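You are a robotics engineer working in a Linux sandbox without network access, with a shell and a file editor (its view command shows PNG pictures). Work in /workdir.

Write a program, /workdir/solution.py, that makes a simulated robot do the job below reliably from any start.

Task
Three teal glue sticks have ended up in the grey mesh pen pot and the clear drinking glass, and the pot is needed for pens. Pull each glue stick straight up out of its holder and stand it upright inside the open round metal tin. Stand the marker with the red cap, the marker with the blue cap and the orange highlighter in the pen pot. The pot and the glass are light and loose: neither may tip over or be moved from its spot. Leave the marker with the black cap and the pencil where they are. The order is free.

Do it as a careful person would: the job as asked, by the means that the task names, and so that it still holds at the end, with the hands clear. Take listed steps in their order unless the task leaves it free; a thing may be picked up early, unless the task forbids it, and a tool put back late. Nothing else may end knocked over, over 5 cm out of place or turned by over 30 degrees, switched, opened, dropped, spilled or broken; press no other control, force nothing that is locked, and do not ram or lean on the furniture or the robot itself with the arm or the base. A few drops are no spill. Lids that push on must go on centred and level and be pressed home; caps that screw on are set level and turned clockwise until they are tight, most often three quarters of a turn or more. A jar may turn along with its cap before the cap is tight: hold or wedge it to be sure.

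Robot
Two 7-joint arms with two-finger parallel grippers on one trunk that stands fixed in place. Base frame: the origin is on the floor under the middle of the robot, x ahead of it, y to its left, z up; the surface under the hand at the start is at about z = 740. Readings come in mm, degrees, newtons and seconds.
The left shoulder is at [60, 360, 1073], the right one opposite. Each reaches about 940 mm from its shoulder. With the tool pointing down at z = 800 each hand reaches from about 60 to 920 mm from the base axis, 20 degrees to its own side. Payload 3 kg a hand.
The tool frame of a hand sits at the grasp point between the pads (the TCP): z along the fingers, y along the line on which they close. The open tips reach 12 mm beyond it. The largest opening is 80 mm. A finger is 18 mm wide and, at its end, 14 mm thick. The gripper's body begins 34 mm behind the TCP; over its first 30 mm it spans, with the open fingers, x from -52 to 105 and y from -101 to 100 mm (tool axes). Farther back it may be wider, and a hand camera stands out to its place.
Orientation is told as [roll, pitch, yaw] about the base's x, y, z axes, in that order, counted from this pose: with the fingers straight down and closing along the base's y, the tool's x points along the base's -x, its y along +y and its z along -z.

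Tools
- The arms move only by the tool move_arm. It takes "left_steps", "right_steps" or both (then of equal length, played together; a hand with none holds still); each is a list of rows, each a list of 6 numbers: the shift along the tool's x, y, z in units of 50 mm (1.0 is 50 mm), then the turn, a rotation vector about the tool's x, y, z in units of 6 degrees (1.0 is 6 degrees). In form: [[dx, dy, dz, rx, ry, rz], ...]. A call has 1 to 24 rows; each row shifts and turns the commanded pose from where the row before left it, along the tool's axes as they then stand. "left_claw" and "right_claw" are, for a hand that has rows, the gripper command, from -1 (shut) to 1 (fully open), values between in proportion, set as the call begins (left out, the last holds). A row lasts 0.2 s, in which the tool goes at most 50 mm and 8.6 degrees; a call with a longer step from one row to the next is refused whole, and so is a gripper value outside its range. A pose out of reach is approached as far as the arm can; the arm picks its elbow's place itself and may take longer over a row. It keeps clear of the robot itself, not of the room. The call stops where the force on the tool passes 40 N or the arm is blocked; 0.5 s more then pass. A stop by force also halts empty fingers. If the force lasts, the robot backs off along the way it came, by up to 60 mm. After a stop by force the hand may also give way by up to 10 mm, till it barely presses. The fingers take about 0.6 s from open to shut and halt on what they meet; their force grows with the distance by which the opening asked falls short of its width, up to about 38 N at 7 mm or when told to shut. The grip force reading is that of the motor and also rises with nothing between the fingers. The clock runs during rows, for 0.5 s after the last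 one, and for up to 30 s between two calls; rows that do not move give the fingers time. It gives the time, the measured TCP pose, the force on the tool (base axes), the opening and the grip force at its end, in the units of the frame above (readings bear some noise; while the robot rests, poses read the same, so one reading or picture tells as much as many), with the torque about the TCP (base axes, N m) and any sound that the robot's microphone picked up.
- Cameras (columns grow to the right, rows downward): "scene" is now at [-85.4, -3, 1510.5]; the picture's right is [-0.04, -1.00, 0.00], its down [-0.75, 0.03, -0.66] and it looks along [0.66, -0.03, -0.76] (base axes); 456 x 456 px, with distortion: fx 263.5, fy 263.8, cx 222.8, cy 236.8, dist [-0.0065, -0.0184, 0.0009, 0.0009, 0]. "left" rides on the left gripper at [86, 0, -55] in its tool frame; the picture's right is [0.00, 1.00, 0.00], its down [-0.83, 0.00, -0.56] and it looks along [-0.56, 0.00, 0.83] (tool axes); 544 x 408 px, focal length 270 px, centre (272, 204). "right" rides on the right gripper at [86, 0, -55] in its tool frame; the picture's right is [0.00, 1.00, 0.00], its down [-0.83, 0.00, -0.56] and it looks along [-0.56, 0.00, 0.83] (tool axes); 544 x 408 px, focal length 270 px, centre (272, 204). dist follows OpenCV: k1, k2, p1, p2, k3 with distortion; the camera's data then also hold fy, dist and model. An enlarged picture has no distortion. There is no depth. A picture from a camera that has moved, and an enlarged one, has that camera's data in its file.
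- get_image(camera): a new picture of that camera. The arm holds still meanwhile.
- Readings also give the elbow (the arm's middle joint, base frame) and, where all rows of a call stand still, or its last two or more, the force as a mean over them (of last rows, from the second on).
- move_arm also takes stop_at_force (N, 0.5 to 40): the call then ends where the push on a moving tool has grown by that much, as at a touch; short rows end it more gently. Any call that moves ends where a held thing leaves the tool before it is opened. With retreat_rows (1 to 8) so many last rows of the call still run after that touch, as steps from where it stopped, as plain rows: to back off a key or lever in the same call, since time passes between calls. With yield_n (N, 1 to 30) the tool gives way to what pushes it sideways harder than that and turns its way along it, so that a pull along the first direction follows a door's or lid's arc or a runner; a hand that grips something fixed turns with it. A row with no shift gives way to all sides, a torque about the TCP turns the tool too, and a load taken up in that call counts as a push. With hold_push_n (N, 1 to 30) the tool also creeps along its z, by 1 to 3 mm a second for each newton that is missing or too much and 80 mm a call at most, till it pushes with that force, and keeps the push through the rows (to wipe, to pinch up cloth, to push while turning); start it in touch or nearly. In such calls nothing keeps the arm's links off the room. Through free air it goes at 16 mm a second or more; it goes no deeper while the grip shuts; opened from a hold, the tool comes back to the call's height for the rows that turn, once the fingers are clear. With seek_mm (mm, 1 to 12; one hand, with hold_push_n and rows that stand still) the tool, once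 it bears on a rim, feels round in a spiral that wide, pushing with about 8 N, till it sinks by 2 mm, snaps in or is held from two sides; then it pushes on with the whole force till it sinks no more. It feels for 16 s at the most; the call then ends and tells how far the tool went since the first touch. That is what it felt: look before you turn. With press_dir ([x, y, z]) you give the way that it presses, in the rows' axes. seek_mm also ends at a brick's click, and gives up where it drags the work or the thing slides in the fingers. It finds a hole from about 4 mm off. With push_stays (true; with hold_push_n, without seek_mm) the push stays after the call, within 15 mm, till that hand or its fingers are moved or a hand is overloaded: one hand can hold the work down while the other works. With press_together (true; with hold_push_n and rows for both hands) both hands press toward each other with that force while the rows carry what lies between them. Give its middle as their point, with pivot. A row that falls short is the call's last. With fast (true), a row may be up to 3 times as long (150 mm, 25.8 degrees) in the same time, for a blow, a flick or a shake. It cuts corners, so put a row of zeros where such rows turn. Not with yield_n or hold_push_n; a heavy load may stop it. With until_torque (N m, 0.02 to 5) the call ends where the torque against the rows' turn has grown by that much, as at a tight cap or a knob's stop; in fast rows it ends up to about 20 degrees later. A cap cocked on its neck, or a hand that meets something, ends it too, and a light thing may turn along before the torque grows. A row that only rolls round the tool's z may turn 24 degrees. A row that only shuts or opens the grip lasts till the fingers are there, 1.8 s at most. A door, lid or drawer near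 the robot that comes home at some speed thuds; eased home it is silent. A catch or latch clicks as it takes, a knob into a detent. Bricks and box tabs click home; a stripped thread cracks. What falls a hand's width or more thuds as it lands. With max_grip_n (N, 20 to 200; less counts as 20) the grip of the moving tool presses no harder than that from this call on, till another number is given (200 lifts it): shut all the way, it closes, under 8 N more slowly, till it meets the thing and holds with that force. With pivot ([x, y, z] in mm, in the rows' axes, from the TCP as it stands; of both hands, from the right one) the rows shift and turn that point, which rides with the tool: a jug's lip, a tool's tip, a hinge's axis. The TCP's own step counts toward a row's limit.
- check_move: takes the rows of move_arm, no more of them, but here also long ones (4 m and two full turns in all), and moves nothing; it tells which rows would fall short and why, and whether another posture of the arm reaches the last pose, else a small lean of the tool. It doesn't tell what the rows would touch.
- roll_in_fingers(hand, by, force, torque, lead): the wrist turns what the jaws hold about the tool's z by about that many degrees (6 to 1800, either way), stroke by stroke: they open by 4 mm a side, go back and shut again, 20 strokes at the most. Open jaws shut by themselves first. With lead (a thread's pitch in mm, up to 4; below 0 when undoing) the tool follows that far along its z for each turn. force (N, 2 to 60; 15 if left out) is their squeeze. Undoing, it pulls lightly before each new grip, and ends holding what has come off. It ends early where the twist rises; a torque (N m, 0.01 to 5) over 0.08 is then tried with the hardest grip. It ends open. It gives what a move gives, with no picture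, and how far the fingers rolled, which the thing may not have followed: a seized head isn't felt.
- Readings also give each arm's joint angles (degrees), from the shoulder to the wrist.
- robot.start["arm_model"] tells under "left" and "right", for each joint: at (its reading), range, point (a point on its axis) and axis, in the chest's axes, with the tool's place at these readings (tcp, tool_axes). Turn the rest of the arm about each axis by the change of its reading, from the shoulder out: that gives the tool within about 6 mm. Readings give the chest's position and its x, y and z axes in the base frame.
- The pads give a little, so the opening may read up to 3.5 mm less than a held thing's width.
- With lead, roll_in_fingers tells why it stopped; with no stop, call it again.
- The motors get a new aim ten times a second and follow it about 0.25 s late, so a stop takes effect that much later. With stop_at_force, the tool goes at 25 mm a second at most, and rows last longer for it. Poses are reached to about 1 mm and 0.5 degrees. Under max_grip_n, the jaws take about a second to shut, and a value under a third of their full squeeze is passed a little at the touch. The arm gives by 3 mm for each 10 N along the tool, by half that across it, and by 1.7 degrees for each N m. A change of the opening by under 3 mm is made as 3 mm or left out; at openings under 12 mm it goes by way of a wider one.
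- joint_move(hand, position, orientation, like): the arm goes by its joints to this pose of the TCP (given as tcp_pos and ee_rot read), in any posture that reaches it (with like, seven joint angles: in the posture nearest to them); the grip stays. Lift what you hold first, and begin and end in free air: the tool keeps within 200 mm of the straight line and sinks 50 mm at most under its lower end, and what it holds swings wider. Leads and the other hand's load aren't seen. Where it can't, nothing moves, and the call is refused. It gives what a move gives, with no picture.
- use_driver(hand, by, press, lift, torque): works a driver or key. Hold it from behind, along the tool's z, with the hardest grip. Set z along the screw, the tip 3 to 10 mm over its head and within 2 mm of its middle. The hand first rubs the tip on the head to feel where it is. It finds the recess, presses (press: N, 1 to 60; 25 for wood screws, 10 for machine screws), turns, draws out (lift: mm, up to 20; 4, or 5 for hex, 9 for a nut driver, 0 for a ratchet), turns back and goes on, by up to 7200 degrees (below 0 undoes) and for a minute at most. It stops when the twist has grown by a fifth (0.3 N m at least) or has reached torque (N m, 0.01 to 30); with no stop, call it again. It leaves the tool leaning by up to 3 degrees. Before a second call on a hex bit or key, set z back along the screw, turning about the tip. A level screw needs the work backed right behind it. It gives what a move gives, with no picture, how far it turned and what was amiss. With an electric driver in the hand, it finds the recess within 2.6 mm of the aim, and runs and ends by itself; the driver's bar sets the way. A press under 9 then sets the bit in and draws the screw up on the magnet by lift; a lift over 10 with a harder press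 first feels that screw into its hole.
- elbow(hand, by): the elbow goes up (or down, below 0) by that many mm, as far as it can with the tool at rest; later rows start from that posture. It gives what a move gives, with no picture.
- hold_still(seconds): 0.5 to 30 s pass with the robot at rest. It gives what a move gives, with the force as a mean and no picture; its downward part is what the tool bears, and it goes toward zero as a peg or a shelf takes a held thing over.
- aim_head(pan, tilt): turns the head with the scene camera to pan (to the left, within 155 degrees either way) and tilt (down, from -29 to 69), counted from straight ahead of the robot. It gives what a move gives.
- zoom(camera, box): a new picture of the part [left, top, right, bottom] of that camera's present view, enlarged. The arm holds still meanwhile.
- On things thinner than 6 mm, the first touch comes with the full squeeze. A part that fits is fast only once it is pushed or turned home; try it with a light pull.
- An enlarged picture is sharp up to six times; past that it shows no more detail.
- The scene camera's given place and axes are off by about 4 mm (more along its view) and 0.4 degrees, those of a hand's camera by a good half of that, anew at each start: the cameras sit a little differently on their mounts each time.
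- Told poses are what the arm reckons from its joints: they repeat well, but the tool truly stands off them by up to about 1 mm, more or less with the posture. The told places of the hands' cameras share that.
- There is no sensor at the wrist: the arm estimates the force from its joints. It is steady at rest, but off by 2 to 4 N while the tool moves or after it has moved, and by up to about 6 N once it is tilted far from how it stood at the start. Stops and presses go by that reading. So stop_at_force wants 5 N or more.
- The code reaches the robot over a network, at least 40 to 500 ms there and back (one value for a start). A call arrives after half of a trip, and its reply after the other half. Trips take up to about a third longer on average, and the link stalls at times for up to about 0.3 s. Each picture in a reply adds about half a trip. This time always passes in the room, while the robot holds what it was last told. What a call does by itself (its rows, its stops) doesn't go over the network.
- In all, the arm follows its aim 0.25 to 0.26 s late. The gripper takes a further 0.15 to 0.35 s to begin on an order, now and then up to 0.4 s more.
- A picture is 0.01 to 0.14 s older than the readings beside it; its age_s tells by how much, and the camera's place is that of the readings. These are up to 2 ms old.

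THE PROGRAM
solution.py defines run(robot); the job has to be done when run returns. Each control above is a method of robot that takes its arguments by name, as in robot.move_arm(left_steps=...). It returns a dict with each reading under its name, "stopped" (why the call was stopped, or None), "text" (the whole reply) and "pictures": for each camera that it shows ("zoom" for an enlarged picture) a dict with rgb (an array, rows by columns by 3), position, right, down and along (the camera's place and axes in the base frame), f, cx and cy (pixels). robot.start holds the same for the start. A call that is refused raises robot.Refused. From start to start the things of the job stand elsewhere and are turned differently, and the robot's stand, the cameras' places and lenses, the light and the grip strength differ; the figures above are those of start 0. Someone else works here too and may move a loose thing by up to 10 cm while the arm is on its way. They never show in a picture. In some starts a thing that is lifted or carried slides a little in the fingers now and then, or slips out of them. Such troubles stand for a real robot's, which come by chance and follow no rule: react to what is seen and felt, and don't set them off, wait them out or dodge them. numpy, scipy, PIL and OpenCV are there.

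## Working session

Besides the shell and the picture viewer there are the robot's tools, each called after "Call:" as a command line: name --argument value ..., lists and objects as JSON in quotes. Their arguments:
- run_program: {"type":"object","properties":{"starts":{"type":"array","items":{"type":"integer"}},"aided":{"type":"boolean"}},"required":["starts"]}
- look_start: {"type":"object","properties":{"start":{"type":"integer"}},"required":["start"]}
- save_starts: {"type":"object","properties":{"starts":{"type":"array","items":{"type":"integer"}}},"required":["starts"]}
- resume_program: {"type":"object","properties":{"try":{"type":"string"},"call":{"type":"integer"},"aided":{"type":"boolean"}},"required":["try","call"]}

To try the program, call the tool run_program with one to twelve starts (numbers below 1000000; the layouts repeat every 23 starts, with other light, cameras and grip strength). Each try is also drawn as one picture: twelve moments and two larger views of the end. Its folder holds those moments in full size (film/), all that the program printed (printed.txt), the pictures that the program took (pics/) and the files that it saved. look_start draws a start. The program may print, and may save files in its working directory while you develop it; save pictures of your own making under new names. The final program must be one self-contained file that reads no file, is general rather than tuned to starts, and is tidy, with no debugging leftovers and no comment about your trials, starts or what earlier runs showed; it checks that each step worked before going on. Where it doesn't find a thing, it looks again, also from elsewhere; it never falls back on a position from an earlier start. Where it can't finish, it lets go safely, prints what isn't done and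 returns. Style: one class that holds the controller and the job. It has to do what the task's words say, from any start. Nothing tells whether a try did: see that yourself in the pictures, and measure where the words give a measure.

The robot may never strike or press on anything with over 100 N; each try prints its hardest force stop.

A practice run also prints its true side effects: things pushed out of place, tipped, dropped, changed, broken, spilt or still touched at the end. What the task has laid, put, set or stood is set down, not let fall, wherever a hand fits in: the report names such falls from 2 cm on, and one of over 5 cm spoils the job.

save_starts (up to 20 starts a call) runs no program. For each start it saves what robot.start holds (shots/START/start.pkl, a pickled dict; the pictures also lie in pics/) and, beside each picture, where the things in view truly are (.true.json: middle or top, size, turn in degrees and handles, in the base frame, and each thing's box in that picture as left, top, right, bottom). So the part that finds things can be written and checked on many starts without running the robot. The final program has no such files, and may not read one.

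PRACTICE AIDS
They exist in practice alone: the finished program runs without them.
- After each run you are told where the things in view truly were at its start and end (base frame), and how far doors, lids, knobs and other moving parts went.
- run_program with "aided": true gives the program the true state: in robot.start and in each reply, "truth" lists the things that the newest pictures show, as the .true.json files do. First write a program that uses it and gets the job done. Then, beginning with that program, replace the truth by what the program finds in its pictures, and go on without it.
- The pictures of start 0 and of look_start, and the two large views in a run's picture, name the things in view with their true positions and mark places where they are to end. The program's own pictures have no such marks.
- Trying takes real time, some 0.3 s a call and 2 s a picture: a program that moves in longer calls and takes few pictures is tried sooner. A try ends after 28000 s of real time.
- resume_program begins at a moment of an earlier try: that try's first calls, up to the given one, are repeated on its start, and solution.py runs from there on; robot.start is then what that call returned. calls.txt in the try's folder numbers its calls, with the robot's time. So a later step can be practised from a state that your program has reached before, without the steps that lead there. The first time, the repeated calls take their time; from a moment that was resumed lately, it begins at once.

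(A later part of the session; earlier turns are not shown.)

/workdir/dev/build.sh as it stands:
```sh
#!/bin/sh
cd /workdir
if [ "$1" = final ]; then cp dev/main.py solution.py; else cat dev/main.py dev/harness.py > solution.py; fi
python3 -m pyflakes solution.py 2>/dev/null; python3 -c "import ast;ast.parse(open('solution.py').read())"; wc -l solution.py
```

```bash
cd /workdir/dev; sed -n 940,1383p main.py
```

```text
        holder, yaw = self.holders[name], direction / 2
        position = np.array([*holder.centre, 0.0])
        position[2] = self.cruise_height(hand, position)
        height = position[2] - CAMERA_PLACE[2] - DESK - holder.height
        position += CAMERA_PLACE[0] * heading(yaw) - (holder.radius / 2 + 0.53 * height) * heading(direction)
        self.travel(hand, *within_reach(hand, position, yaw))
        return self.snap(hand, self.holder_points(name))

    def nearest_first(self, hand, name, directions):
        """Directions for looks into a holder, beginning on the side where the hand is."""
        return sorted(directions, reverse=bool(self.aim[hand].position[1] < self.holders[name].centre[1]))

    def inspect(self, hand, name, directions):
        """Look into a holder from two sides, and note its place and the missing rods that are in it."""
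        self.make_room_for(hand)
        views = [self.look(hand, name, direction) for direction in self.nearest_first(hand, name, directions)]
        self.refit_holder(name, views)
        self.find_rods(views, name, 0.28)

    def nearer_hand(self, name):
        return "left" if self.holders[name].centre[1] > 70 else "right"

    def take_stock(self):
        """Find all things anew, looking again from elsewhere while any is missing."""
        self.rods, self.holders = [], {}
        for hand in SIDE:
            self.rise(hand)
            if not self.holds(hand):
                self.set_opening(hand, 80)
        for hand in filter(self.twisted, SIDE):
            self.park(hand)
        for directions in LOOKS:
            views = self.survey(next(self.vantages))
            self.map_desk(views)
            for name, shape in HOLDERS.items():
                if name not in self.holders:
                    centre, quality = self.fit_holder(name, views, (420, -540), (880, 420))
                    if quality >= shape.sure:
                        self.set_holder(name, centre)
            if len(self.holders) < len(HOLDERS):
                continue
            self.find_rods(views, None, 0.55)
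            for name in ("glass", "tin", "pot"):
                self.inspect(self.nearer_hand(name), name, directions)
            if not any(map(self.missing, RODS)):
                return
        for name in HOLDERS.keys() - self.holders.keys():
            raise RuntimeError(f"the {name} is not to be seen")
        self.find_rods(views, None, 0.42)

    # ---------------------------------------------------------------- planning

    def body_gap(self, hand, positions, axes, spheres, rods, **margin):
        """At each pose, the least distance of the wrist and of spheres in the tool frame from all things."""
        centres = np.concatenate([positions[:, None] + spheres[:, :3] @ axes.transpose(0, 2, 1),
                                  arm_shape(hand, positions, axes).wrist[:, None]], 1)
        gaps = np.minimum(self.clearance(centres, rods, **margin), centres[..., 2] - DESK)
        return (gaps - np.append(spheres[:, 3], 65)).min(1)

    def hand_gap(self, hand, options, rods):
        """For each option, the least distance of the fingers and the hand from other things."""
        positions = np.array([option.position for option in options])
        axes = tool_axes(*np.array([(option.yaw, option.pitch) for option in options]).T)
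        shut, opened = (positions[:, None] + finger_points(widths).reshape(len(options), -1, 3)
                        @ axes.transpose(0, 2, 1)
                        for widths in np.array([(option.width, option.opening) for option in options]).T)
        gaps = [self.clearance(points, rods).min(1)
                for points in (shut, opened, opened + 12 * UP, opened + 28 * UP)]
        return np.min(gaps + [self.body_gap(hand, positions, axes, hand_spheres(), rods)], 0)

    @staticmethod
    def within_range(hand, options):
        """The options that this arm can take, from above too, with the cost of its strain added."""
        positions = np.array([option.position for option in options])
        yaws, pitches = np.array([(option.yaw, option.pitch) for option in options]).T
        axes = tool_axes(yaws, pitches)
        arm, raised = (arm_shape(hand, positions + lift * UP, axes) for lift in (0, options[0].hover))
        outward = bearing((arm.wrist - SHOULDER * [1, SIDE[hand], 1]).T)
        low, high = WRIST_TURN
        offset = (SIDE[hand] * (yaws - outward) - low) % 360 + low
        turn = offset + (arm.turn - offset + 180) % 360 - 180
        length, bend = np.maximum(arm.length, raised.length), np.minimum(arm.bend, raised.bend)
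        fine = (low < turn) & (turn < high) & (length < REACH) & (bend > 18)
        cost = 0.004 * abs(offset) + 0.001 * length + 0.025 * np.maximum(length - REACH + 50, 0) \
            + 0.12 * np.maximum(42 - bend, 0) + 0.05 * np.maximum(turn - high + 20, 0)
        return [altered(options[i], hand=hand, cost=options[i].cost + cost[i],
                        yaw=outward[i] + SIDE[hand] * offset[i]) for i in np.flatnonzero(fine)]

    def rate(self, options, hands, rods, enough):
        """The options that these hands can take; each mm that a gap lacks to be enough adds to the cost."""
        rated = []
        for hand in hands if options else ():
            own = self.within_range(hand, options)
            for first in range(0, len(own), 400):
                part = own[first:first + 400]
                for option, gap in zip(part, self.hand_gap(hand, part, rods)):
                    option.gap = min(gap, option.gap)
                    option.cost += max(enough - option.gap, 0)
                    rated += [option] if gap > 0 else []
        return rated

    def best(self, rated):
        """The cheapest option to which the robot finds the way."""
        for _ in range(12):
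            if not rated:
                break
            choice = min(rated, key=lambda option: option.cost)
            self.make_room_for(choice.hand)
            goals = self.route(choice.hand, choice.position + choice.hover * UP, choice.yaw, choice.pitch)
            if self.reaches(choice.hand, goals + [(choice.position, choice.yaw, choice.pitch)]):
                return choice
            rated = [option for option in rated if option.hand != choice.hand
                     or np.hypot(option.yaw - choice.yaw, option.pitch - choice.pitch) > 8]
        return None

    @staticmethod
    def grasp(position, yaw, pitch, radius, gap, cost, style=None, spare=3.0, stroke=None):
        """A way to take a rod, or with a stroke to drag it; the fingers may stop short by spare.

        Grasps of one style hold a rod much alike; those of none only serve to lay it elsewhere.
        """
        return Record(position=position, yaw=yaw, pitch=pitch, width=2 * radius, opening=2 * (radius + gap),
                      gap=gap, cost=cost, style=style, spare=spare, stroke=stroke, hover=HOVER)

    def top_grasps(self, rod):
        """Ways to take a standing or leaning rod by its upper end, if need be over a holder's rim.

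        The fingertips reach down the rod by the overlap; it passes their middle by the offset.
        """
        foot, top = sorted(self.ends(rod), key=lambda end: end[2])
        up, place = unit(top - foot), self.holder_of(rod)
        lean, overlaps = np.degrees(np.arccos(min(up[2], 1))), [19, 26]
        if place:
            overlaps.append(np.clip(top[2] - DESK - HOLDERS[place].height - 0.5, 2.4, 22))
        if lean < 3:
            turns = [(yaw, pitch) for yaw in range(0, 360, 15) for pitch in (0, -12)]
        else:
            turns = [(bearing(up) + 90 - 90 * way, way * lean * part)
                     for way in (1, -1) for part in (-0.8, -0.4, 0, 0.5, 1)]
            overlaps += [7, 12, 16, 22, 29, 36]
        for yaw, pitch in turns:
            axes = tool_axes(yaw, pitch)
            for overlap, offset, gap in product(overlaps, np.linspace(-6.6, 6.6, 7), (2.2, 5)):
                cost = 0.03 * offset ** 2 + 0.05 * abs(pitch) + 0.08 * abs(26 - overlap) \
                    + 0.4 * max(15 - overlap, 0)
                yield self.grasp(top - (overlap - 3) * up - axes @ [offset, 0, FINGERTIP - 3], yaw, pitch,
                                 rod.kind.radius, gap, cost, ("top", round(up @ axes[:, 0] * 3)),
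                                 spare=max(overlap - 1.7, 1.5))

    def side_grasps(self, rod):
        """Ways to take a lying rod: near an end, so that it can be stood up, or else anywhere."""
        kind = rod.kind
        for (end, way), inset, pitch, gap in product(zip(self.ends(rod), (-1, 1)), (kind.grip, 8, 35, 55),
                                                     (30, 22, 0), (3, 6, 12)):
            position, angle = end - inset * way * rod.axis, np.radians(pitch)
            position[2] = max(position[2] - 2, DESK + FINGERTIP * np.cos(angle) + 9 * np.sin(angle) + 1)
            yield self.grasp(position, bearing(way * rod.axis), pitch, kind.radius, gap,
                             0.1 * (30 - pitch) + 0.25 * max(kind.grip - inset, 0),
                             (way, pitch) if inset <= kind.grip else None)

    def grip(self, rod, hand, position, axes):
        """A rod as a hand holds it that takes it in this pose."""
        return Record(name=rod.name, kind=rod.kind, hand=hand, width=2 * rod.kind.radius, doubt=0.0,
                      tail=(rod.tail - position) @ axes * [1, 0, 1], axis=unit(rod.axis @ axes * [1, 0, 1]))

    def grasps(self, rod, others, hands):
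        """Rated ways to take a rod, with the cost of bringing it home from that grip."""
        options = self.top_grasps(rod) if abs(rod.axis[2]) > 0.5 else self.side_grasps(rod)
        rated, outlooks = self.rate(list(options), hands, others, 10), {}
        for option in sorted(rated, key=lambda option: option.cost):
            key = option.hand, option.style
            if option.style and key not in outlooks:
                held = self.grip(rod, option.hand, option.position, tool_axes(option.yaw, option.pitch))
                outlooks[key] = min([DETOUR] + [spot.cost for spot in self.releases(held, rod.kind.home, others)])
            option.cost += outlooks.get(key, DETOUR)
        return rated

    def effort(self, rod, others):
        """The cost of bringing a rod home from where it rests; the more hemmed in, the higher."""
        room = self.clearance(np.array(self.ends(rod)), others).max()
        return min([4 * DETOUR - 0.1 * min(room, 150)] + [option.cost for option in self.grasps(rod, others, SIDE)])

    def drags(self, rod, others, hands):
        """Rated ways to draw a lying rod along its axis, with the shut fingertips pressed on it.

        Tilted fingers bear on it with an edge, which has to lie across the rod.
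        """
        kind, line, touches, rated = rod.kind, np.linspace(*self.ends(rod), 12), [], []
        for s, turn, pitch in product((7, 20, kind.length / 2, kind.length - 20, kind.length - 7),
                                      range(0, 360, 15), (0, -25, 20, 35, 45)):
            yaw, askew = bearing(rod.axis) + turn, abs(np.sin(np.radians(turn))) * bool(pitch)
            edge = tool_axes(yaw, pitch) @ [-6.5 * np.sign(pitch), 0, FINGERTIP]
            if askew < 0.75:
                touches.append(self.grasp(rod.tail + s * rod.axis + kind.radius * UP - edge, yaw, pitch,
                                          0, 0, 3 * askew, spare=4.0))
        for way in (1, -1):
            gaps = self.hand_gap("left", touches, others)
            for length in range(25, 126, 25):
                stroke = way * length * unit(rod.axis * [1, 1, 0])
                if self.clearance(line + stroke, others, 0).min() < kind.radius - 2.5 \
                        or self.map_value("edge", line[6] + stroke) < 55:
                    break
                gaps = np.minimum(gaps, self.hand_gap("left", [altered(touch, position=touch.position + stroke)
                                                               for touch in touches], others))
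                if gaps.max() > 0:
                    cost = self.effort(altered(rod, tail=rod.tail + stroke), others) + 0.02 * length
                    rated += self.rate([altered(touch, gap=gap, stroke=stroke, cost=touch.cost + cost)
                                        for touch, gap in zip(touches, gaps) if gap > 0], hands, others, 6)
        return rated

    def plan_grasp(self, rod, planned=None):
        """How to take a rod so that it can be set down well, or else how to drag it free.

        It is much as already planned, or else the more at random the more tries have failed.
        """
        others = [other for other in self.rods if other is not rod]
        for ways in [self.grasps] + [self.drags] * bool(abs(rod.axis[2]) < 0.2):
            rated = ways(rod, others, [planned.hand] if planned else SIDE)
            for option in rated:
                if planned:
                    option.cost += 0.1 * np.linalg.norm(option.position - planned.position) \
                        + 2 * np.linalg.norm(heading(option.yaw) - heading(planned.yaw))
                else:
                    option.cost += 1.5 * max(self.failures.count(rod.name) - 1, 0) * self.random.random()
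            if choice := self.best(rated):
                return choice
        return None

    def releases(self, held, place, rods):
        """Rated ways to stand a held rod in a holder, or to put it on the desk if place is None."""
        kind = held.kind
        top, foot = sorted(self.ends(held), key=np.linalg.norm)
        down = unit(foot - top)
        pitch, point, rest = -np.degrees(np.arctan2(down[0], down[2])), foot, 0.0
        if place:
            if not -80 < pitch < 45 or (place == "tin" and down @ held.axis > 0):
                return []
            holder = self.holders[place]
            middle = np.append(holder.centre, DESK + holder.floor)
            slot = holder.slots[min(sum(self.holder_of(rod) == place for rod in rods), 2)]
            spots = [middle + part * holder.ring * heading(slot + angle)
                     for part, step in ((1, 15), (0.75, 30), (0.5, 45)) for angle in range(0, 360, step)]
            costs = [0.1 * np.linalg.norm(spot - spots[0]) for spot in spots]
            yaws, hover = range(-150, 151, 10), holder.height + 45
            enough = min(holder.bore - holder.ring - kind.radius, 14) + held.doubt
        else:
            if abs(pitch) > 40:
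                pitch, point, rest = pitch - 90 * np.sign(pitch), (foot + top) / 2, kind.radius
            spots = [np.array([x, y, DESK + rest])
                     for x, y in product(range(520, 721, 25), range(-440, 441, 40))
                     if self.map_value("edge", np.array([x, y])) > 85]
            costs = [0.03 * abs(y - self.holders[kind.home].centre[1]) + 0.1 * max(x - 650, 0)
                     for x, y, _ in spots]
            yaws, hover, enough = range(-180, 180, 45), 45, 25
        spots, options = np.array(spots), []
        for yaw in yaws:
            axes = tool_axes(yaw, pitch)
            points = spots[:, None] + (np.linspace(top, foot, 15) - point) @ axes.T
            gaps = self.clearance(points, rods).min(1) - kind.radius
            options += [Record(position=spot - axes @ point, yaw=yaw, pitch=pitch, gap=gap, place=place,
                               cost=cost, width=held.width, opening=held.width + 7, hover=hover)
                        for spot, cost, gap in zip(spots, costs, gaps) if gap > -1.5]
        return self.rate(options, [held.hand], rods, enough)

    def lay_downs(self):
        """Rated ways to put the held rod on the desk, the best of them where it is easily taken again."""
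        rated = self.releases(self.held, None, self.rods)
        for _ in range(25 if rated else 0):
            spot = min(rated, key=lambda option: option.cost)
            effort = self.effort(self.carried((spot.position, tool_axes(spot.yaw, spot.pitch))), self.rods)
            if effort < DETOUR:
                break
            for option in rated:
                if abs(option.yaw - spot.yaw) < 1 and np.linalg.norm(option.position - spot.position) < 90:
                    option.cost += effort
        return rated

    # ----------------------------------------------------------------- the job

    def approach(self, rod, grasp):
        """Go just above a grasp, and plan it anew from a close look. Returns the new grasp."""
        hand, place = grasp.hand, self.holder_of(rod)
        aside = [self.look(hand, place, self.nearest_first(hand, place, LOOKS[0])[0])] if place else []
        for _ in range(3):
            planned = grasp
            self.travel(hand, grasp.position + HOVER * UP, grasp.yaw, grasp.pitch)
            view = self.snap(hand, self.holder_points(place) if place else cylinder_points(*self.ends(rod), 35))
            if place and self.refit_holder(place, [view]) > 5:
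                raise RuntimeError(f"the {place} has been moved")
            self.refit_rod(rod, [view] + aside)
            grasp = self.plan_grasp(rod, planned)
            if grasp is None:
                raise RuntimeError(f"the {hand} hand cannot get at the {rod.name}")
            if np.linalg.norm(grasp.position - planned.position) < 12 and abs(grasp.yaw - planned.yaw) < 20:
                return grasp
        raise RuntimeError(f"the {rod.name} shows differently at each look")

    def fetch(self, rod, grasp):
        """Take a rod and pull it straight up."""
        hand, grasp = grasp.hand, self.approach(rod, grasp)
        self.set_opening(hand, grasp.opening)
        self.move(hand, [(grasp.position + height * UP, grasp.yaw, grasp.pitch) for height in (HOVER, 32)])
        if self.lower(hand, grasp.position) > grasp.spare:
            raise RuntimeError(f"the fingers met something on their way to the {rod.name}")
        if grasp.stroke is not None:
            self.drag(hand, grasp.stroke)
            raise RuntimeError(f"the {rod.name} was drawn into the open")
        self.set_opening(hand, 0)
        width = self.opening(hand)
        if not -4 < width - 2 * rod.kind.radius < 3.5:
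            self.set_opening(hand, grasp.opening)
            raise RuntimeError(f"the fingers did not close on the {rod.name}")
        self.placed[rod.name] = [self.foot(other) for other in self.rods
                                 if other.name == rod.name and self.is_home(other)]
        self.rods = [other for other in self.rods if other is not rod]
        self.held = self.grip(rod, hand, *self.measured(hand))
        self.held.width = max(width, self.held.width)
        x, y, z = self.aim[hand].position
        clear = self.carry_heights(hand, np.array([[x, y, grasp.yaw, grasp.pitch]]))[0]
        self.shift(hand, np.array([x, y, max(clear, z + HEADROOM)]), speed=80)

    def hover(self, place):
        """Take the held rod over the spot where it is to be set down. Returns that spot."""
        held = self.held
        spot = place and self.best(self.releases(held, place, self.rods)) or self.best(self.lay_downs())
        if spot is None:
            raise RuntimeError(f"there is no room to put the {held.name} down")
        self.travel(held.hand, spot.position + spot.hover * UP, spot.yaw, spot.pitch)
        return spot

    def put_down(self, place):
        """Set the held rod down in a holder, or on the desk to be taken again in a better way."""
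        hand, name = self.held.hand, self.held.name
        self.hover(place)
        for _ in range(3):
            moved = self.refit_held()
            spot = self.hover(place)
            if moved < 12:
                break
        else:
            raise RuntimeError(f"the {name} keeps shifting in the fingers")
        if self.lower(hand, spot.position, beyond=6) > 7:
            self.held.doubt += 4
            raise RuntimeError(f"the {name} met something on its way down")
        rod, self.held = self.carried(), None
        self.rods.append(rod)
        if spot.place:
            self.placed[name].append(self.foot(rod))
        self.set_opening(hand, spot.opening)
        self.rise(hand)
        return spot.place

    def deliver(self):
        """Bring the held rod to its holder, and see that it stands there."""
        hand, name, home = self.held.hand, self.held.name, self.held.kind.home
        if self.put_down(home) is None:
            raise RuntimeError(f"the {name} was put on the desk for a better grip")
        count = len(self.contents(home))
        self.rods = [rod for rod in self.rods if self.holder_of(rod) != home]
        for directions in LOOKS:
            self.inspect(hand if home == "pot" else self.nearer_hand(home), home, directions)
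            if len(self.contents(home)) >= count:
                return
        raise RuntimeError(f"the {name} does not show in the {home}")

    def is_home(self, rod):
        """Whether a rod stands in its holder, and was set down there rather than let fall."""
        home, spots = rod.kind.home, self.placed[rod.name]
        standing = rod.axis[2] > 0.99 if home == "tin" else abs(rod.axis[2]) > 0.5
        if not standing or self.holder_of(rod) != home:
            return False
        return sum(other.name == rod.name for other in self.contents(home)) <= len(spots) \
            or any(np.linalg.norm(self.foot(rod) - spot) < 15 for spot in spots)

    def next_job(self):
        """The next rod that a hand can get at, and how. Pens wait till the pot is free for them."""
        taken = any(rod.kind.home != "pot" for rod in self.contents("pot"))
        waiting = [rod for rod in self.rods
                   if not self.is_home(rod) and not (taken and rod.kind.home == "pot")]
        waiting.sort(key=lambda rod: (self.failures.count(rod.name) // 4, rod.kind.home == "pot",
                                      self.holder_of(rod) != "pot", rod.tail[0] + rod.tail[1]))
        for rod in waiting:
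            for hand in filter(self.twisted, SIDE):
                self.park(hand)
            grasp = self.plan_grasp(rod)
            if grasp:
                return rod, grasp
        return None

    def work(self):
        """Move rods until none of those noted can be moved. Returns whether any was."""
        moved = bool(self.held)
        if self.held:
            self.deliver()
        while job := self.next_job():
            self.failures.append(job[0].name)
            self.fetch(*job)
            self.deliver()
            self.failures.pop()
            moved = True
        return moved

    def not_done(self):
        return [f"{name} not seen" for name in RODS for _ in range(self.missing(name))] \
            + [f"{rod.name} not stood in the {rod.kind.home}" for rod in self.rods if not self.is_home(rod)]

    def withdraw(self):
        """Put down what is still held, and take the hands out of the way."""
        if self.held:
            hand = self.held.hand
            try:
                self.rise(hand)
                self.put_down(None)
            except (RuntimeError, self.robot.Refused):
                if self.held:
                    self.lower(hand, self.aim[hand].position * [1, 1, 0] + DESK * UP)
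                    self.rods.append(self.carried())
                    self.held = None
                    self.set_opening(hand, 40)
        for hand in SIDE:
            self.rise(hand)
            self.park(hand)

    def run(self):
        """Work until a fresh look at the whole desk shows that nothing is left to do."""
        idle = 0
        for _ in range(ROUNDS):
            try:
                self.take_stock()
                idle = 0 if self.work() else idle + 1
                if idle > 2 or (idle and not self.not_done()):
                    break
            except (RuntimeError, self.robot.Refused) as trouble:
                print(f"Looking again: {trouble}.")
        try:
            self.withdraw()
        except (RuntimeError, self.robot.Refused) as trouble:
            print(f"Could not withdraw: {trouble}.")
        left = self.not_done()
        print("Not done: " + "; ".join(left) + "." if left else "Done.")


def run(robot):
    DeskJob(robot).run()
```

```bash
cd /workdir/dev; cat harness.py; cat stress.py; cat load.py; cat /tmp/t.py; ./build.sh final
```

```text
# ---- development harness
import pickle, traceback, time as _time, builtins as _b
_log=open('log.txt','w')
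def print(*a):
    _b.print(*a,file=_log,flush=True)
    if str(a[0]).startswith(('Looking','Done','Not done','Could not')): _b.print(*a)
_NM={'glue stick':'glue stick','highlighter':'highlighter','red marker':'marker pen','blue marker':'marker pen'}
_HN={'pot':'pen pot','tin':'cable tin','glass':'tumbler'}
def _r(x,n=1): return np.round(np.asarray(x,float),n).tolist()
class Proxy:
    def __init__(s,robot): s._r=robot; s.start=robot.start; s.Refused=robot.Refused; s.truth=robot.start.get('truth') or []; s.n=0; s.log=[]
    def __getattr__(s,k):
        f=getattr(s._r,k)
        def g(**kw):
            s.n+=1; r=f(**kw)
            if k in('get_image','zoom'): s.truth=r.get('truth') or []
            if k=='check_move' and 'fall short' in r['text']: print('      check:',r['text'][:230].replace('\n',' '))
            if k=='joint_move': print('      #%d joint_move'%s.n,kw['hand'],[round(q) for q in s.last[kw['hand']+'_joint angles']],'->',[round(q) for q in r[kw['hand']+'_joint angles']])
            if 'left_joint angles' in r: s.last=r
            if k=='move_arm':
                heard=[l for l in r['text'].split('\n') if 'heard' in l]
                h='left' if 'left_steps' in kw else 'right'
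                s.log.append((s.n,r['time'],h,r[h+'_tcp_pos'],r[h+'_ee_rot'],r[h+'_grip_width'],r[h+'_ft_force'],[round(q) for q in r[h+'_joint angles']],r['stopped'],r[h+'_elbow']))
                if heard or r['stopped']: print('      #%d t%.0f'%(s.n,r['time']),h,r[h+'_tcp_pos'],'F',r[h+'_ft_force'],(r['stopped'] or '')[:60],heard or '')
            return r
        return g
class Dbg(DeskJob):
    def __init__(s,robot):
        super().__init__(Proxy(robot)); s.shots=[]; s.tag='start'
    def say(s,*a): print('#%d t%.0f'%(s.robot.n,s.state['time']),*a)
    def shoot(s,hand,points=None):
        p=super().shoot(hand,points)
        import copy
        s.shots.append(dict(n=s.robot.n,tag=s.tag,hand=hand,poses={h:(s.measured(h),s.opening(h)) for h in SIDE},pic=p,pose=s.measured(hand),w=s.opening(hand),truth=s.robot.truth,held=copy.deepcopy(s.held),rods=copy.deepcopy(s.rods),holders=copy.deepcopy(s.holders)))
        return p
    def err(s,rod):
        mid=rod.tail+rod.kind.length/2*rod.axis
        T=[t for t in s.robot.truth if t['name']==_NM[rod.name] and 'centre' in t]
        o=f"{rod.name[:4]}{_r(mid,0)} el{np.degrees(np.arcsin(np.clip(rod.axis[2],-1,1))):.0f} az{bearing(rod.axis):.0f}"
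        if hasattr(rod,'quality'): o+=f" q{rod.quality:.2f}"
        if T:
            t=min(T,key=lambda t:np.linalg.norm(mid-t['centre']))
            if np.linalg.norm(mid-t['centre'])<40: o+=f" e{_r(mid-t['centre'])} t{t['tilt']}/{t['yaw']:.0f}"
        return o
    def refit_holder(s,name,views):
        old=s.holders[name].centre
        d=super().refit_holder(name,views)
        T=[t for t in s.robot.truth if t['name']==_HN[name]]
        print('    ',name,_r(s.holders[name].centre),'q%.2f'%s.hq,'d%.1f'%d,'e',_r(s.holders[name].centre-T[0]['centre'][:2]) if T else '')
        return d
    def fit_holder(s,name,views,low,high):
        c,q=super().fit_holder(name,views,low,high); s.hq=q
        if q<.42: print('     weak',name,_r(c) if c is not None else c,'%.2f'%q)
        return c,q
    def find_rod(s,name,views,place):
        r=super().find_rod(name,views,place)
        if r is not None and r.quality>(.15 if place else .35): print('       ?',place,s.err(r))
        return r
    def fit_rod(s,*a):
        r=super().fit_rod(*a); s.rq=r.quality; return r
    def refit_rod(s,rod,views):
        try: super().refit_rod(rod,views)
        finally: rod.quality=s.rq; print('     refit',s.err(rod))
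    def rod_score(s,*a):
        r=super().rod_score(*a); s.last=r; return r
    def climb(s,*a,**k):
        r=super().climb(*a,**k); s.lastclimb=r; return r
    def refit_held(s):
        s.tag='held'; old=s.carried(); r=super().refit_held()
        print('     held',s.err(old),'fit',_r(s.lastclimb[0]),'q%.2f'%s.lastclimb[1],'moved %.1f'%r,'-> '+s.err(s.carried())); return r
    def survey(s,v): s.tag='survey'; s.say('SURVEY'); return super().survey(v)
    def inspect(s,hand,name,d): s.tag='inspect '+name; s.say('inspect',hand,name,d); super().inspect(hand,name,d)
    def take_stock(s):
        super().take_stock()
        print('     STOCK',[ (r.name[:4],s.holder_of(r),_r(np.mean(s.ends(r),0)[:2]-s.holders['pot'].centre,0),round(float(np.degrees(np.arcsin(np.clip(r.axis[2],-1,1))))),round(float(bearing(r.axis)))) for r in s.rods if not s.is_home(r)],'missing',[n for n in RODS if s.missing(n)]) # TRUTH
    def fetch(s,rod,g): s.tag='fetch'; s.say('FETCH',s.err(rod)); super().fetch(rod,g)
    def deliver(s): s.tag='deliver'; s.say('DELIVER w',s.opening(s.held.hand)); super().deliver()
    def best(s,*a):
        t=_time.process_time(); c=super().best(*a)
        print('     plan',(c.hand,_r(c.position),'yaw %.0f pitch %.0f open %.1f gap %.1f cost %.1f'%(c.yaw,c.pitch,c.opening,c.gap,c.cost),getattr(c,'style',''),getattr(c,'stroke',''),getattr(c,'place','')) if c else None,'%.1fs'%(_time.process_time()-t)); return c
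    def lower(s,hand,position,beyond=0.0):
        r=super().lower(hand,position,beyond); s.say('   lowered off',_r(s.measured(hand)[0]-position),'q',[round(q) for q in s.state[hand+'_joint angles']]); return r
def run(robot):
    j=Dbg(robot)
    try: j.run()
    except BaseException: print('Could not',traceback.format_exc()[-400:])
    j.say('END','lowest elbow',min((l[9] for l in j.robot.log),key=lambda e:e[2]))

    pickle.dump(dict(shots=j.shots,cameras=j.cameras,desk=j.desk,log=j.robot.log,start={k:v for k,v in robot.start.items()}),open('data.pkl','wb'))


# ---- practice only: let go of each rod once in mid-carry, to exercise the recoveries
class Dbg(Dbg):
    drops=None
    def hover(s,place):
        if s.drops is None:
            s.drops={n:k.count for n,k in RODS.items()}; s.rng=np.random.default_rng(int(abs(s.start_poses['left'][0][0])*10)); s.fresh=True
        held=s.held
        if s.fresh and s.drops[held.name]>0 and place:
            spot=s.best(s.releases(held,place,s.rods))
            if spot:
                s.drops[held.name]-=1; s.fresh=False; h=held.hand
                rows=[r for r,_ in s.plan_rows(h,s.route(h,spot.position+spot.hover*UP,spot.yaw,spot.pitch),24,6)]
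                k=int(s.rng.integers(0 if held.kind.home=='tin' else len(rows)//2,max(len(rows)-2,1)))
                for f in range(0,k,24): s.command(h,rows[f:min(f+24,k)])
                s.held=None
                s.command(h,rows[k:k+4],**{h+'_claw':(held.width+14)/40-1}); s.adopt_pose(h)
                raise RuntimeError(f'TEST DROP {held.name} row {k}/{len(rows)} at {_r(s.measured(h)[0],0)}')
        return super().hover(place)
    def deliver(s):
        super().deliver(); s.fresh=True
import pickle,glob,numpy as np
from PIL import Image, ImageDraw
def load(run): return pickle.load(open(f'/workdir/runs/{run}/data.pkl','rb'))
def sheet(ims,out='/tmp/m.png',cols=4,scale=1,labels=None):
    ims=[Image.fromarray(np.ascontiguousarray(i).astype(np.uint8)).convert('RGB') for i in ims]
    w=max(i.width for i in ims);h=max(i.height for i in ims)
    W=Image.new('RGB',(w*cols,h*((len(ims)+cols-1)//cols))); d=ImageDraw.Draw(W)
    for k,i in enumerate(ims):
        W.paste(i,(w*(k%cols),h*(k//cols)))
        if labels: d.text((w*(k%cols)+3,h*(k//cols)+3),str(labels[k]),fill=(255,0,255))
    if scale!=1: W=W.resize((int(W.width*scale),int(W.height*scale)),Image.LANCZOS)
    W.save(out)
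import cv2
def draw(J,view,rgb,rods,col=(255,0,255)):
    import main as M
    im=np.ascontiguousarray(np.clip(rgb,0,255).astype(np.uint8)).copy()
    for r in rods:
        for a,b,rad,c in r.kind.bands:
            P=M.cylinder_points(r.tail+a*r.axis,r.tail+b*r.axis,rad)
            h=cv2.convexHull((np.column_stack(J.project(view,P))*16).astype(np.int32))
            cv2.polylines(im,[h],True,col,1,cv2.LINE_AA,4)
    return im
def job(run):
    import main as M
    from types import SimpleNamespace as NS
    D=load(run); J=M.DeskJob(NS(start=D['start'])); J.cameras=D['cameras']; J.desk=D['desk']; return J,D
def restore(J,d):
    import copy, main as M
    from base import rpy_of
    J.held,J.rods,J.holders=copy.deepcopy((d['held'],d['rods'],d['holders']))
    h=d['hand']; J.state=dict(J.state); J.state[h+'_tcp_pos']=d['pose'][0]; J.state[h+'_ee_rot']=rpy_of(d['pose'][1]); J.state[h+'_grip_width']=d['w']
    J.shoot=lambda *a:d['pic']
def view(J,d):
    restore(J,d); return J.snap(d['hand'])
import sys; sys.path.insert(0,'/workdir/dev')
from load import *
from test_plan import show,grab,NS
import main as M
def setup(run,n):
    J,D=job(run); J.desk=None
    J.map_desk([J.make_view(d['hand'],d['pic'],d['pose'],d['w']) for d in D['shots'][:4]])
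    d=[d for d in D['shots'] if d['n']>=n][0]; J.rods,J.holders=d['rods'],d['holders']
    J.reaches=lambda *a:True; J.make_room_for=lambda h:None
    return J
if __name__=='__main__':
  J=setup('019_start56',173)
  o=J.grasp(np.array([749.7,381.8,755.9]),-68,30,8.7,12,0)
  for z in (0,55,107): o.position[2]=755.9+z; print(J.hand_gap('left',[o],[]))
  J=setup('019_start49',204); r=[r for r in J.rods if r.name=='blue marker'][0]
  g=J.plan_grasp(r); print(show(J,g),g.position); grab(J,r,g)
  print(J.carry_heights('left',np.array([[*g.position[:2],g.yaw,g.pitch]])))
  J=setup('019_start49',235); r=[r for r in J.rods if r.name=='blue marker'][0]; print(J.ends(r),J.map_value('clutter',np.array(J.ends(r))))
  g=J.plan_grasp(r); print(show(J,g))
1383 solution.py
```

```bash
cd /workdir/runs; for s in 46 53; do echo "=== $s"; grep -E "STOCK|Looking|Not done|Done|Could|stopped|heard" 022_start$s/log.txt | cut -c1-260; ls 022_start$s; done
```

```text
=== 46
     STOCK [('red ', None, [-88.0, 131.0], 4, -126), ('blue', None, [-28.0, 345.0], 0, 6), ('high', None, [-139.0, 419.0], 0, 81), ('glue', 'glass', [-10.0, -348.0], 90, 0), ('glue', 'pot', [15.0, 1.0], 90, 0), ('glue', 'pot', [-15.0, 1.0], 90, 0)] missing []
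      #37 t60 right [728.7, -50.3, 887.3] F [-0.3, -1.6, -0.4] stopped in row 4 (right hand): the held thing left the tool; 
Looking again: the glue stick left the fingers.
     STOCK [('red ', None, [-87.0, 130.0], 3, -126), ('blue', None, [-28.0, 344.0], 0, 7), ('high', None, [-139.0, 419.0], 0, 81), ('glue', 'glass', [-10.0, -348.0], 90, 0), ('glue', 'pot', [15.0, 1.0], 90, 0), ('glue', 'pot', [-15.0, -1.0], 90, 0)] missing []
      #75 t126 right [731.4, -50.4, 891.8] F [-1.1, 0.4, -1.7] stopped in row 4 (right hand): the held thing left the tool; 
Looking again: the glue stick left the fingers.
     STOCK [('red ', None, [-88.0, 132.0], 4, -127), ('blue', None, [-28.0, 345.0], 0, 7), ('high', None, [-139.0, 420.0], 0, 81), ('glue', 'glass', [-11.0, -348.0], 90, 0), ('glue', 'pot', [14.0, 1.0], 90, 0), ('glue', 'pot', [-14.0, -2.0], 90, 0)] missing []
      #117 t195 right [717.4, -137.5, 960.2] F [-2.1, -0.6, -1.3]  ['heard: thud']
Looking again: TEST DROP glue stick row 1/10 at [717.0, -138.0, 960.0].
     STOCK [('glue', None, [-98.0, 108.0], -5, 46), ('red ', None, [-101.0, 141.0], 3, -132), ('blue', None, [-29.0, 346.0], 0, 7), ('high', None, [-139.0, 420.0], 0, 81), ('glue', 'glass', [-11.0, -347.0], 90, 0), ('glue', 'pot', [15.0, 2.0], 90, 0)] missing 
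      #165 t277 right [695.3, -224.1, 834.2] F [-0.9, 0.0, 1.1] stopped in row 9 (right hand): the force on the tool changed 
      #188 t313 right [680.5, -272.0, 960.0] F [0.1, -1.3, -1.9]  ['heard: thud']
Looking again: TEST DROP glue stick row 4/13 at [680.0, -272.0, 960.0].
     STOCK [('glue', None, [-97.0, 107.0], -4, 45), ('red ', None, [-100.0, 140.0], 0, -130), ('blue', None, [-29.0, 345.0], 0, 7), ('high', None, [-140.0, 420.0], 0, 81)] missing ['glue stick']
      #280 t467 left [730.3, -62.7, 862.0] F [-1.5, 1.7, 0.8] stopped in row 7 (left hand): the force on the tool changed  
      #305 t509 left [696.7, 149.7, 1011.5] F [0.5, 0.0, 2.1]  ['heard: thud']
Looking again: TEST DROP highlighter row 31/56 at [697.0, 150.0, 1012.0].
     STOCK [('glue', None, [-95.0, 105.0], 0, 47), ('blue', None, [-28.0, 344.0], 0, 7), ('high', None, [-81.0, 233.0], 0, -23)] missing ['glue stick']
      #397 t659 left [761.7, -40.1, 856.3] F [-1.6, 1.5, 1.1] stopped in row 10 (left hand): the force on the tool changed 
      #416 t690 left [743.6, 146.1, 1016.8] F [0.1, 1.4, 1.1] stopped in row 21 (left hand): the held thing left the tool; ['heard: thud']
Looking again: the blue marker left the fingers.
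     STOCK [('glue', None, [-96.0, 107.0], 3, 49), ('blue', None, [-29.0, 242.0], 0, -28)] missing ['glue stick']
      #507 t837 left [655.2, 169.0, 755.8] F [0.8, -0.9, 1.6] stopped in row 10 (left hand): the force on the tool changed 
Looking again: the blue marker was put on the desk for a better grip.
     STOCK [('glue', None, [-96.0, 106.0], 3, 48), ('blue', None, [-94.0, 212.0], 2, 45)] missing ['glue stick']
      #599 t994 left [725.6, -26.8, 859.5] F [-0.3, 2.6, 1.1] stopped in row 11 (left hand): the force on the tool changed 
      #618 t1024 left [662.0, 33.1, 984.4] F [-0.2, -0.1, -2.1]  ['heard: thud']
Looking again: TEST DROP glue stick row 10/45 at [662.0, 33.0, 984.0].
     STOCK [('glue', None, [-114.0, 66.0], 0, 45)] missing ['glue stick']
      #711 t1182 left [670.4, 105.3, 757.0] F [0.8, -0.5, 0.0] stopped in row 8 (left hand): the force on the tool changed  
Looking again: the glue stick was put on the desk for a better grip.
     STOCK [('glue', None, [-94.0, 132.0], 0, -134)] missing ['glue stick']
      #795 t1322 left [619.8, 56.5, 815.5] F [-0.2, 1.0, 0.0] stopped in row 4 (left hand): the held thing left the tool;  
Looking again: the glue stick left the fingers.
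     STOCK [('glue', None, [-69.0, 111.0], 0, -136)] missing ['glue stick']
      #885 t1468 left [655.3, 89.9, 755.9] F [-0.7, -0.5, -1.2] stopped in row 8 (left hand): the force on the tool changed  
Looking again: the glue stick was put on the desk for a better grip.
     STOCK [('glue', None, [-91.0, 128.0], 0, -134)] missing ['glue stick']
      #980 t1628 left [638.7, -202.2, 830.1] F [-1.9, 0.1, 1.6] stopped in row 6 (left hand): the force on the tool changed  
     STOCK [] missing ['glue stick']
     STOCK [] missing ['glue stick']
     STOCK [] missing ['glue stick']
Not done: glue stick not seen.
calls.txt
data.pkl
film
film.png
log.txt
pics
printed.txt
solution.py
=== 53
     STOCK [('red ', None, [-88.0, 51.0], 0, 71), ('blue', None, [-3.0, 234.0], 0, -69), ('high', None, [-110.0, 265.0], 0, -120), ('glue', 'glass', [-10.0, -350.0], 90, 0), ('glue', 'pot', [15.0, 0.0], 90, 0), ('glue', 'pot', [-14.0, -0.0], 90, 0)] missing []
      #39 t73 right [708.1, -95.8, 955.4] F [1.6, -0.7, -0.1]  ['heard: thud']
Looking again: TEST DROP glue stick row 3/13 at [708.0, -96.0, 955.0].
     STOCK [('red ', None, [-89.0, 52.0], -4, 69), ('blue', None, [-3.0, 233.0], 0, -70), ('high', None, [-110.0, 264.0], 0, -120), ('glue', 'glass', [-10.0, -350.0], 90, 0), ('glue', 'pot', [15.0, -0.0], 90, 0)] missing ['glue stick']
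      #129 t235 right [677.5, -194.3, 834.2] F [1.4, -1.6, -0.4] stopped in row 10 (right hand): the force on the tool change 
      #152 t272 right [676.5, -247.7, 982.4] F [3.0, -1.5, 0.2]  ['heard: thud']
Looking again: TEST DROP glue stick row 3/13 at [676.0, -248.0, 982.0].
     STOCK [('glue', None, [-38.0, -293.0], 90, 0), ('red ', None, [-87.0, 52.0], 0, 71), ('blue', None, [-4.0, 233.0], 0, -70), ('high', None, [-111.0, 264.0], 0, -120)] missing ['glue stick']
      #246 t443 right [636.0, -166.1, 827.3] F [1.1, -0.6, 1.6] stopped in row 9 (right hand): the force on the tool changed 
      #273 t498 left [716.6, 4.3, 1016.2] F [-2.0, 1.7, 0.6]  ['heard: thud']
Looking again: TEST DROP red marker row 38/52 at [717.0, 4.0, 1016.0].
     STOCK [('red ', None, [-103.0, 85.0], 0, 104), ('blue', None, [-4.0, 233.0], 0, -69), ('high', None, [-111.0, 264.0], 0, -120)] missing ['glue stick']
      #369 t676 left [729.8, -11.9, 860.9] F [-1.9, 1.1, 2.7] stopped in row 9 (left hand): the force on the tool changed  
Looking again: the highlighter is not where it was.
     STOCK [('blue', None, [-4.0, 233.0], 0, -69), ('high', None, [-89.0, 193.0], 0, -119)] missing ['glue stick']
      #468 t862 left [726.4, 98.7, 1011.6] F [-1.8, 0.9, -1.2]  ['heard: thud']
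Looking again: TEST DROP highlighter row 30/53 at [726.0, 99.0, 1012.0].
     STOCK [('blue', None, [-4.0, 233.0], 0, -70), ('high', None, [-46.0, 131.0], 0, 147)] missing ['glue stick']
      #561 t1033 right [725.7, -7.0, 855.9] F [0.7, -2.3, 5.1] stopped in row 10 (right hand): the force on the tool change 
      #583 t1075 left [744.8, 98.2, 1016.2] F [-1.8, 0.7, 0.5]  ['heard: thud']
Looking again: TEST DROP blue marker row 15/27 at [745.0, 98.0, 1016.0].
     STOCK [('blue', None, [-11.0, 160.0], 0, -93)] missing ['glue stick']
      #679 t1256 left [737.7, 29.8, 860.3] F [-1.6, 0.0, 3.4] stopped in row 7 (left hand): the force on the tool changed  
     STOCK [] missing ['glue stick']
     STOCK [] missing ['glue stick']
     STOCK [] missing ['glue stick']
Not done: glue stick not seen.
calls.txt
data.pkl
film
film.png
log.txt
pics
printed.txt
solution.py
```

```bash
cd /workdir/runs; for s in 50 62 60; do echo "=== $s"; grep -E "STOCK|Looking|Not done|Done|Could|force|heard" 022_start$s/log.txt | grep -v "the push on" | cut -c1-240; done
```

```text
=== 50
     STOCK [('red ', None, [-115.0, -8.0], 1, 145), ('blue', None, [-33.0, 228.0], 0, 118), ('high', None, [-154.0, 284.0], 0, 120), ('glue', 'glass', [-10.0, -350.0], 90, 0), ('glue', 'pot', [15.0, -0.0], 90, 0), ('glue', 'pot', [-15.0, -0
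      #37 t65 right [672.7, -59.0, 975.1] F [1.2, 1.7, 0.4]  ['heard: thud']
Looking again: TEST DROP glue stick row 0/11 at [673.0, -59.0, 975.0].
     STOCK [('red ', None, [-116.0, -7.0], 0, 144), ('blue', None, [-34.0, 228.0], -2, 117), ('high', None, [-154.0, 284.0], 0, 120), ('glue', 'glass', [-10.0, -350.0], 90, 0), ('glue', 'pot', [15.0, -0.0], 90, 0), ('glue', 'pot', [-15.0, 0
      #87 t152 right [664.5, -140.7, 846.7] F [1.1, -0.7, 1.6] stopped in row 8 (right hand): the force on the tool changed 
      #114 t197 left [607.1, -111.9, 949.1] F [-0.6, -0.3, -2.1]  ['heard: thud']
Looking again: TEST DROP glue stick row 5/9 at [607.0, -112.0, 949.0].
     STOCK [('red ', None, [-116.0, -7.0], 2, 145), ('blue', None, [-33.0, 229.0], 0, 118), ('high', None, [-154.0, 285.0], 0, 120), ('glue', 'glass', [-10.0, -349.0], 90, 0), ('glue', 'tin', [-63.0, -149.0], 0, -93)] missing []
      #167 t286 right [593.9, -145.0, 839.2] F [2.0, 0.1, 2.0] stopped in row 8 (right hand): the force on the tool changed 
Looking again: TEST DROP red marker row 18/24 at [682.0, -23.0, 1000.0].
     STOCK [('blue', None, [-33.0, 229.0], 0, 118), ('high', None, [-154.0, 285.0], 0, 120), ('glue', 'tin', [-64.0, -151.0], 5, -95)] missing ['red marker']
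      #283 t486 left [684.5, -10.7, 856.2] F [0.3, -0.4, 0.0] stopped in row 9 (left hand): the force on the tool changed  
      #304 t522 left [698.5, 93.5, 1016.5] F [-1.0, 1.5, -0.9]  ['heard: thud']
Looking again: TEST DROP blue marker row 15/28 at [698.0, 94.0, 1016.0].
     STOCK [('blue', None, [3.0, 103.0], 0, 101), ('glue', 'tin', [-64.0, -151.0], 4, -94), ('red ', 'tin', [-38.0, -80.0], 47, 142)] missing []
Looking again: the fingers did not close on the red marker.
     STOCK [('glue', 'tin', [-63.0, -148.0], 0, -93)] missing ['red marker', 'blue marker']
     STOCK [('blue', None, [4.0, 103.0], 0, 102), ('glue', 'tin', [-64.0, -151.0], 5, -95)] missing ['red marker']
      #493 t852 left [701.0, 67.1, 1016.6] F [-1.1, 1.1, -0.7] stopped in row 11 (left hand): the held thing left the tool; ['heard: thud']
Looking again: the blue marker left the fingers.
     STOCK [('blue', None, [-12.0, 85.0], 0, -39), ('glue', 'tin', [-62.0, -149.0], 0, -92)] missing ['red marker']
Looking again: the blue marker left the fingers.
     STOCK [('blue', None, [-14.0, 85.0], 0, -39), ('glue', 'tin', [-63.0, -149.0], 0, -93), ('red ', 'tin', [-38.0, -80.0], 47, 142)] missing []
Looking again: the fingers did not close on the red marker.
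     STOCK [('blue', None, [-15.0, 86.0], -2, -37), ('glue', 'tin', [-64.0, -150.0], 5, -95)] missing ['red marker']
      #702 t1208 right [715.4, -4.6, 860.8] F [2.1, 1.3, 2.4] stopped in row 5 (right hand): the force on the tool changed 
     STOCK [('glue', 'tin', [-63.0, -151.0], 5, -95)] missing ['red marker']
     STOCK [('glue', 'tin', [-62.0, -151.0], 5, -94)] missing ['red marker']
     STOCK [('glue', 'tin', [-60.0, -149.0], 0, -93)] missing ['red marker']
Not done: red marker not seen; glue stick not stood in the tin.
=== 62
     STOCK [('red ', None, [-169.0, -28.0], 0, -89), ('blue', None, [-41.0, 399.0], 0, -178), ('high', None, [-80.0, 110.0], 0, 29), ('glue', 'glass', [-10.0, -350.0], 90, 0), ('glue', 'pot', [15.0, -0.0], 90, 0), ('glue', 'pot', [-15.0, -0
      #37 t68 right [660.5, -109.8, 950.0] F [0.6, -0.2, 1.4]  ['heard: thud']
Looking again: TEST DROP glue stick row 4/13 at [660.0, -110.0, 950.0].
     STOCK [('glue', None, [-56.0, -33.0], 0, 132), ('red ', None, [-169.0, -27.0], 0, -89), ('blue', None, [-42.0, 399.0], 0, -178), ('high', None, [-81.0, 109.0], 0, 29), ('glue', 'glass', [-10.0, -350.0], 90, 0), ('glue', 'pot', [15.0, -
      #86 t161 right [636.7, -201.9, 834.1] F [-0.4, -0.3, 2.2] stopped in row 9 (right hand): the force on the tool changed 
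      #111 t203 right [591.7, -171.3, 952.1] F [-0.1, -0.7, 1.3]  ['heard: thud']
Looking again: TEST DROP glue stick row 10/13 at [592.0, -171.0, 952.0].
     STOCK [('glue', None, [-56.0, -34.0], 0, 132), ('red ', None, [-169.0, -28.0], 0, -89), ('blue', None, [-40.0, 398.0], 0, -179), ('high', None, [-80.0, 109.0], 0, 29), ('glue', 'tin', [-94.0, -184.0], 90, 0)] missing []
      #161 t302 left [590.9, -171.3, 827.3] F [-1.3, -0.3, 0.5] stopped in row 9 (left hand): the force on the tool changed  
      #171 t326 right [613.7, -4.1, 841.9] F [1.5, 0.3, 4.6] stopped in row 8 (right hand): the force on the tool passed  
Looking again: the right hand fell short: stopped in row 8 (right hand): the force on the tool passed its limit at 42 N (the readings are from after the stop); the commanded pose is now the measured one.
     STOCK [('glue', None, [-60.0, -37.0], 0, 132), ('red ', None, [-173.0, -30.0], 0, -89), ('blue', None, [-45.0, 396.0], 0, -178), ('high', None, [-84.0, 106.0], 0, 28)] missing []
      #212 t405 right [591.4, -208.1, 941.0] F [0.3, 1.5, 2.4]  ['heard: thud']
Looking again: TEST DROP glue stick row 24/34 at [591.0, -208.0, 941.0].
     STOCK [('red ', None, [-173.0, -30.0], 0, -89), ('blue', None, [-46.0, 396.0], 0, -178), ('high', None, [-85.0, 107.0], 0, 29), ('glue', 'tin', [-97.0, -151.0], 61, 77), ('glue', 'tin', [-84.0, -240.0], 0, -12)] missing []
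      #261 t498 right [686.9, -24.4, 860.4] F [1.9, 1.9, 2.4] stopped in row 9 (right hand): the force on the tool changed 
Looking again: TEST DROP highlighter row 17/35 at [687.0, 35.0, 909.0].
     STOCK [('blue', None, [-45.0, 396.0], 0, -179), ('high', None, [-31.0, 63.0], 0, 54), ('glue', 'tin', [-98.0, -151.0], 60, 77), ('glue', 'tin', [-84.0, -240.0], 0, -12)] missing []
Looking again: the highlighter is not where it was.
     STOCK [('blue', None, [-45.0, 396.0], 0, -178), ('high', None, [-8.0, 129.0], 0, 56), ('glue', 'tin', [-97.0, -151.0], 61, 77), ('glue', 'tin', [-84.0, -240.0], 0, -12)] missing []
      #359 t694 left [716.1, 11.3, 856.0] F [-0.7, 0.0, -0.9] stopped in row 7 (left hand): the force on the tool changed  
Looking again: the blue marker left the fingers.
     STOCK [('blue', None, [-30.0, 265.0], 0, 148), ('glue', 'tin', [-98.0, -151.0], 60, 77), ('glue', 'tin', [-84.0, -240.0], 0, -12)] missing []
      #428 t823 left [680.3, 27.7, 863.3] F [0.5, 1.1, -1.0] stopped in row 5 (left hand): the force on the tool changed  
      #458 t879 left [589.9, -193.0, 830.3] F [-0.4, 0.6, 0.0] stopped in row 9 (left hand): the force on the tool changed  
     STOCK [('glue', 'tin', [-84.0, -240.0], 0, -12)] missing []
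     STOCK [('glue', 'tin', [-84.0, -240.0], 0, -13)] missing []
     STOCK [('glue', 'tin', [-84.0, -240.0], 0, -12)] missing []
Not done: glue stick not stood in the tin.
=== 60
     STOCK [('red ', None, [-140.0, 84.0], 0, -70), ('blue', None, [3.0, 386.0], 0, 103), ('high', None, [-30.0, 172.0], 0, 64), ('glue', 'glass', [-10.0, -349.0], 90, 0), ('glue', 'pot', [-15.0, 0.0], 90, 0), ('glue', 'pot', [15.0, 0.0], 9
      #38 t65 right [695.1, -141.2, 949.2] F [1.4, 0.7, 0.6]  ['heard: thud']
Looking again: TEST DROP glue stick row 5/12 at [695.0, -141.0, 949.0].
     STOCK [('glue', None, [-1.0, -88.0], 90, 0), ('red ', None, [-139.0, 84.0], 0, -70), ('blue', None, [4.0, 386.0], 0, 103), ('high', None, [-29.0, 171.0], 0, 64), ('glue', 'glass', [-10.0, -350.0], 90, 0), ('glue', 'pot', [15.0, 0.0], 9
      #89 t153 right [692.5, -191.1, 834.1] F [-0.4, -0.7, 0.6] stopped in row 9 (right hand): the force on the tool changed 
      #112 t186 right [667.9, -279.5, 959.6] F [0.6, 0.2, 2.1]  ['heard: thud']
Looking again: TEST DROP glue stick row 0/10 at [668.0, -280.0, 960.0].
     STOCK [('glue', None, [-0.0, -88.0], 90, 0), ('red ', None, [-140.0, 84.0], 0, -70), ('blue', None, [3.0, 386.0], 0, 103), ('high', None, [-31.0, 172.0], 0, 64), ('glue', 'glass', [-9.0, -349.0], 90, 0)] missing []
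      #161 t271 right [645.2, -161.8, 836.9] F [-1.6, 2.1, -0.4] stopped in row 9 (right hand): the force on the tool changed 
      #182 t304 right [656.0, -194.8, 970.1] F [1.4, 0.7, 0.6]  ['heard: thud']
Looking again: TEST DROP glue stick row 4/11 at [656.0, -195.0, 970.0].
     STOCK [('red ', None, [-140.0, 84.0], 0, -70), ('blue', None, [3.0, 386.0], 0, 103), ('high', None, [-30.0, 172.0], 0, 64), ('glue', 'tin', [-16.0, -137.0], 90, 0)] missing []
      #235 t393 right [647.1, -220.4, 827.4] F [0.1, -0.9, 2.1] stopped in row 7 (right hand): the force on the tool changed 
      #256 t429 right [685.2, -26.3, 1002.3] F [1.1, 2.8, -0.9]  ['heard: thud']
Looking again: TEST DROP red marker row 22/26 at [685.0, -26.0, 1002.0].
     STOCK [('blue', None, [5.0, 386.0], 0, 103), ('high', None, [-29.0, 172.0], 0, 65), ('red ', 'pot', [11.0, 14.0], -69, -104)] missing []
Looking again: TEST DROP highlighter row 27/44 at [704.0, 57.0, 890.0].
     STOCK [('blue', None, [4.0, 386.0], 0, 103), ('high', None, [10.0, 92.0], 0, -69)] missing []
      #380 t673 left [708.9, 10.2, 855.9] F [1.5, -2.4, 4.4] stopped in row 8 (left hand): the force on the tool changed  
      #400 t708 left [675.3, 25.0, 1002.7] F [-1.5, -0.4, 5.6]  ['heard: thud']
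Looking again: TEST DROP blue marker row 20/24 at [675.0, 25.0, 1003.0].
     STOCK [('blue', None, [21.0, 148.0], 0, -116)] missing []
      #449 t802 left [676.3, 24.2, 860.0] F [-0.2, -1.0, 3.6] stopped in row 9 (left hand): the force on the tool changed  
     STOCK [] missing []
Done.
```

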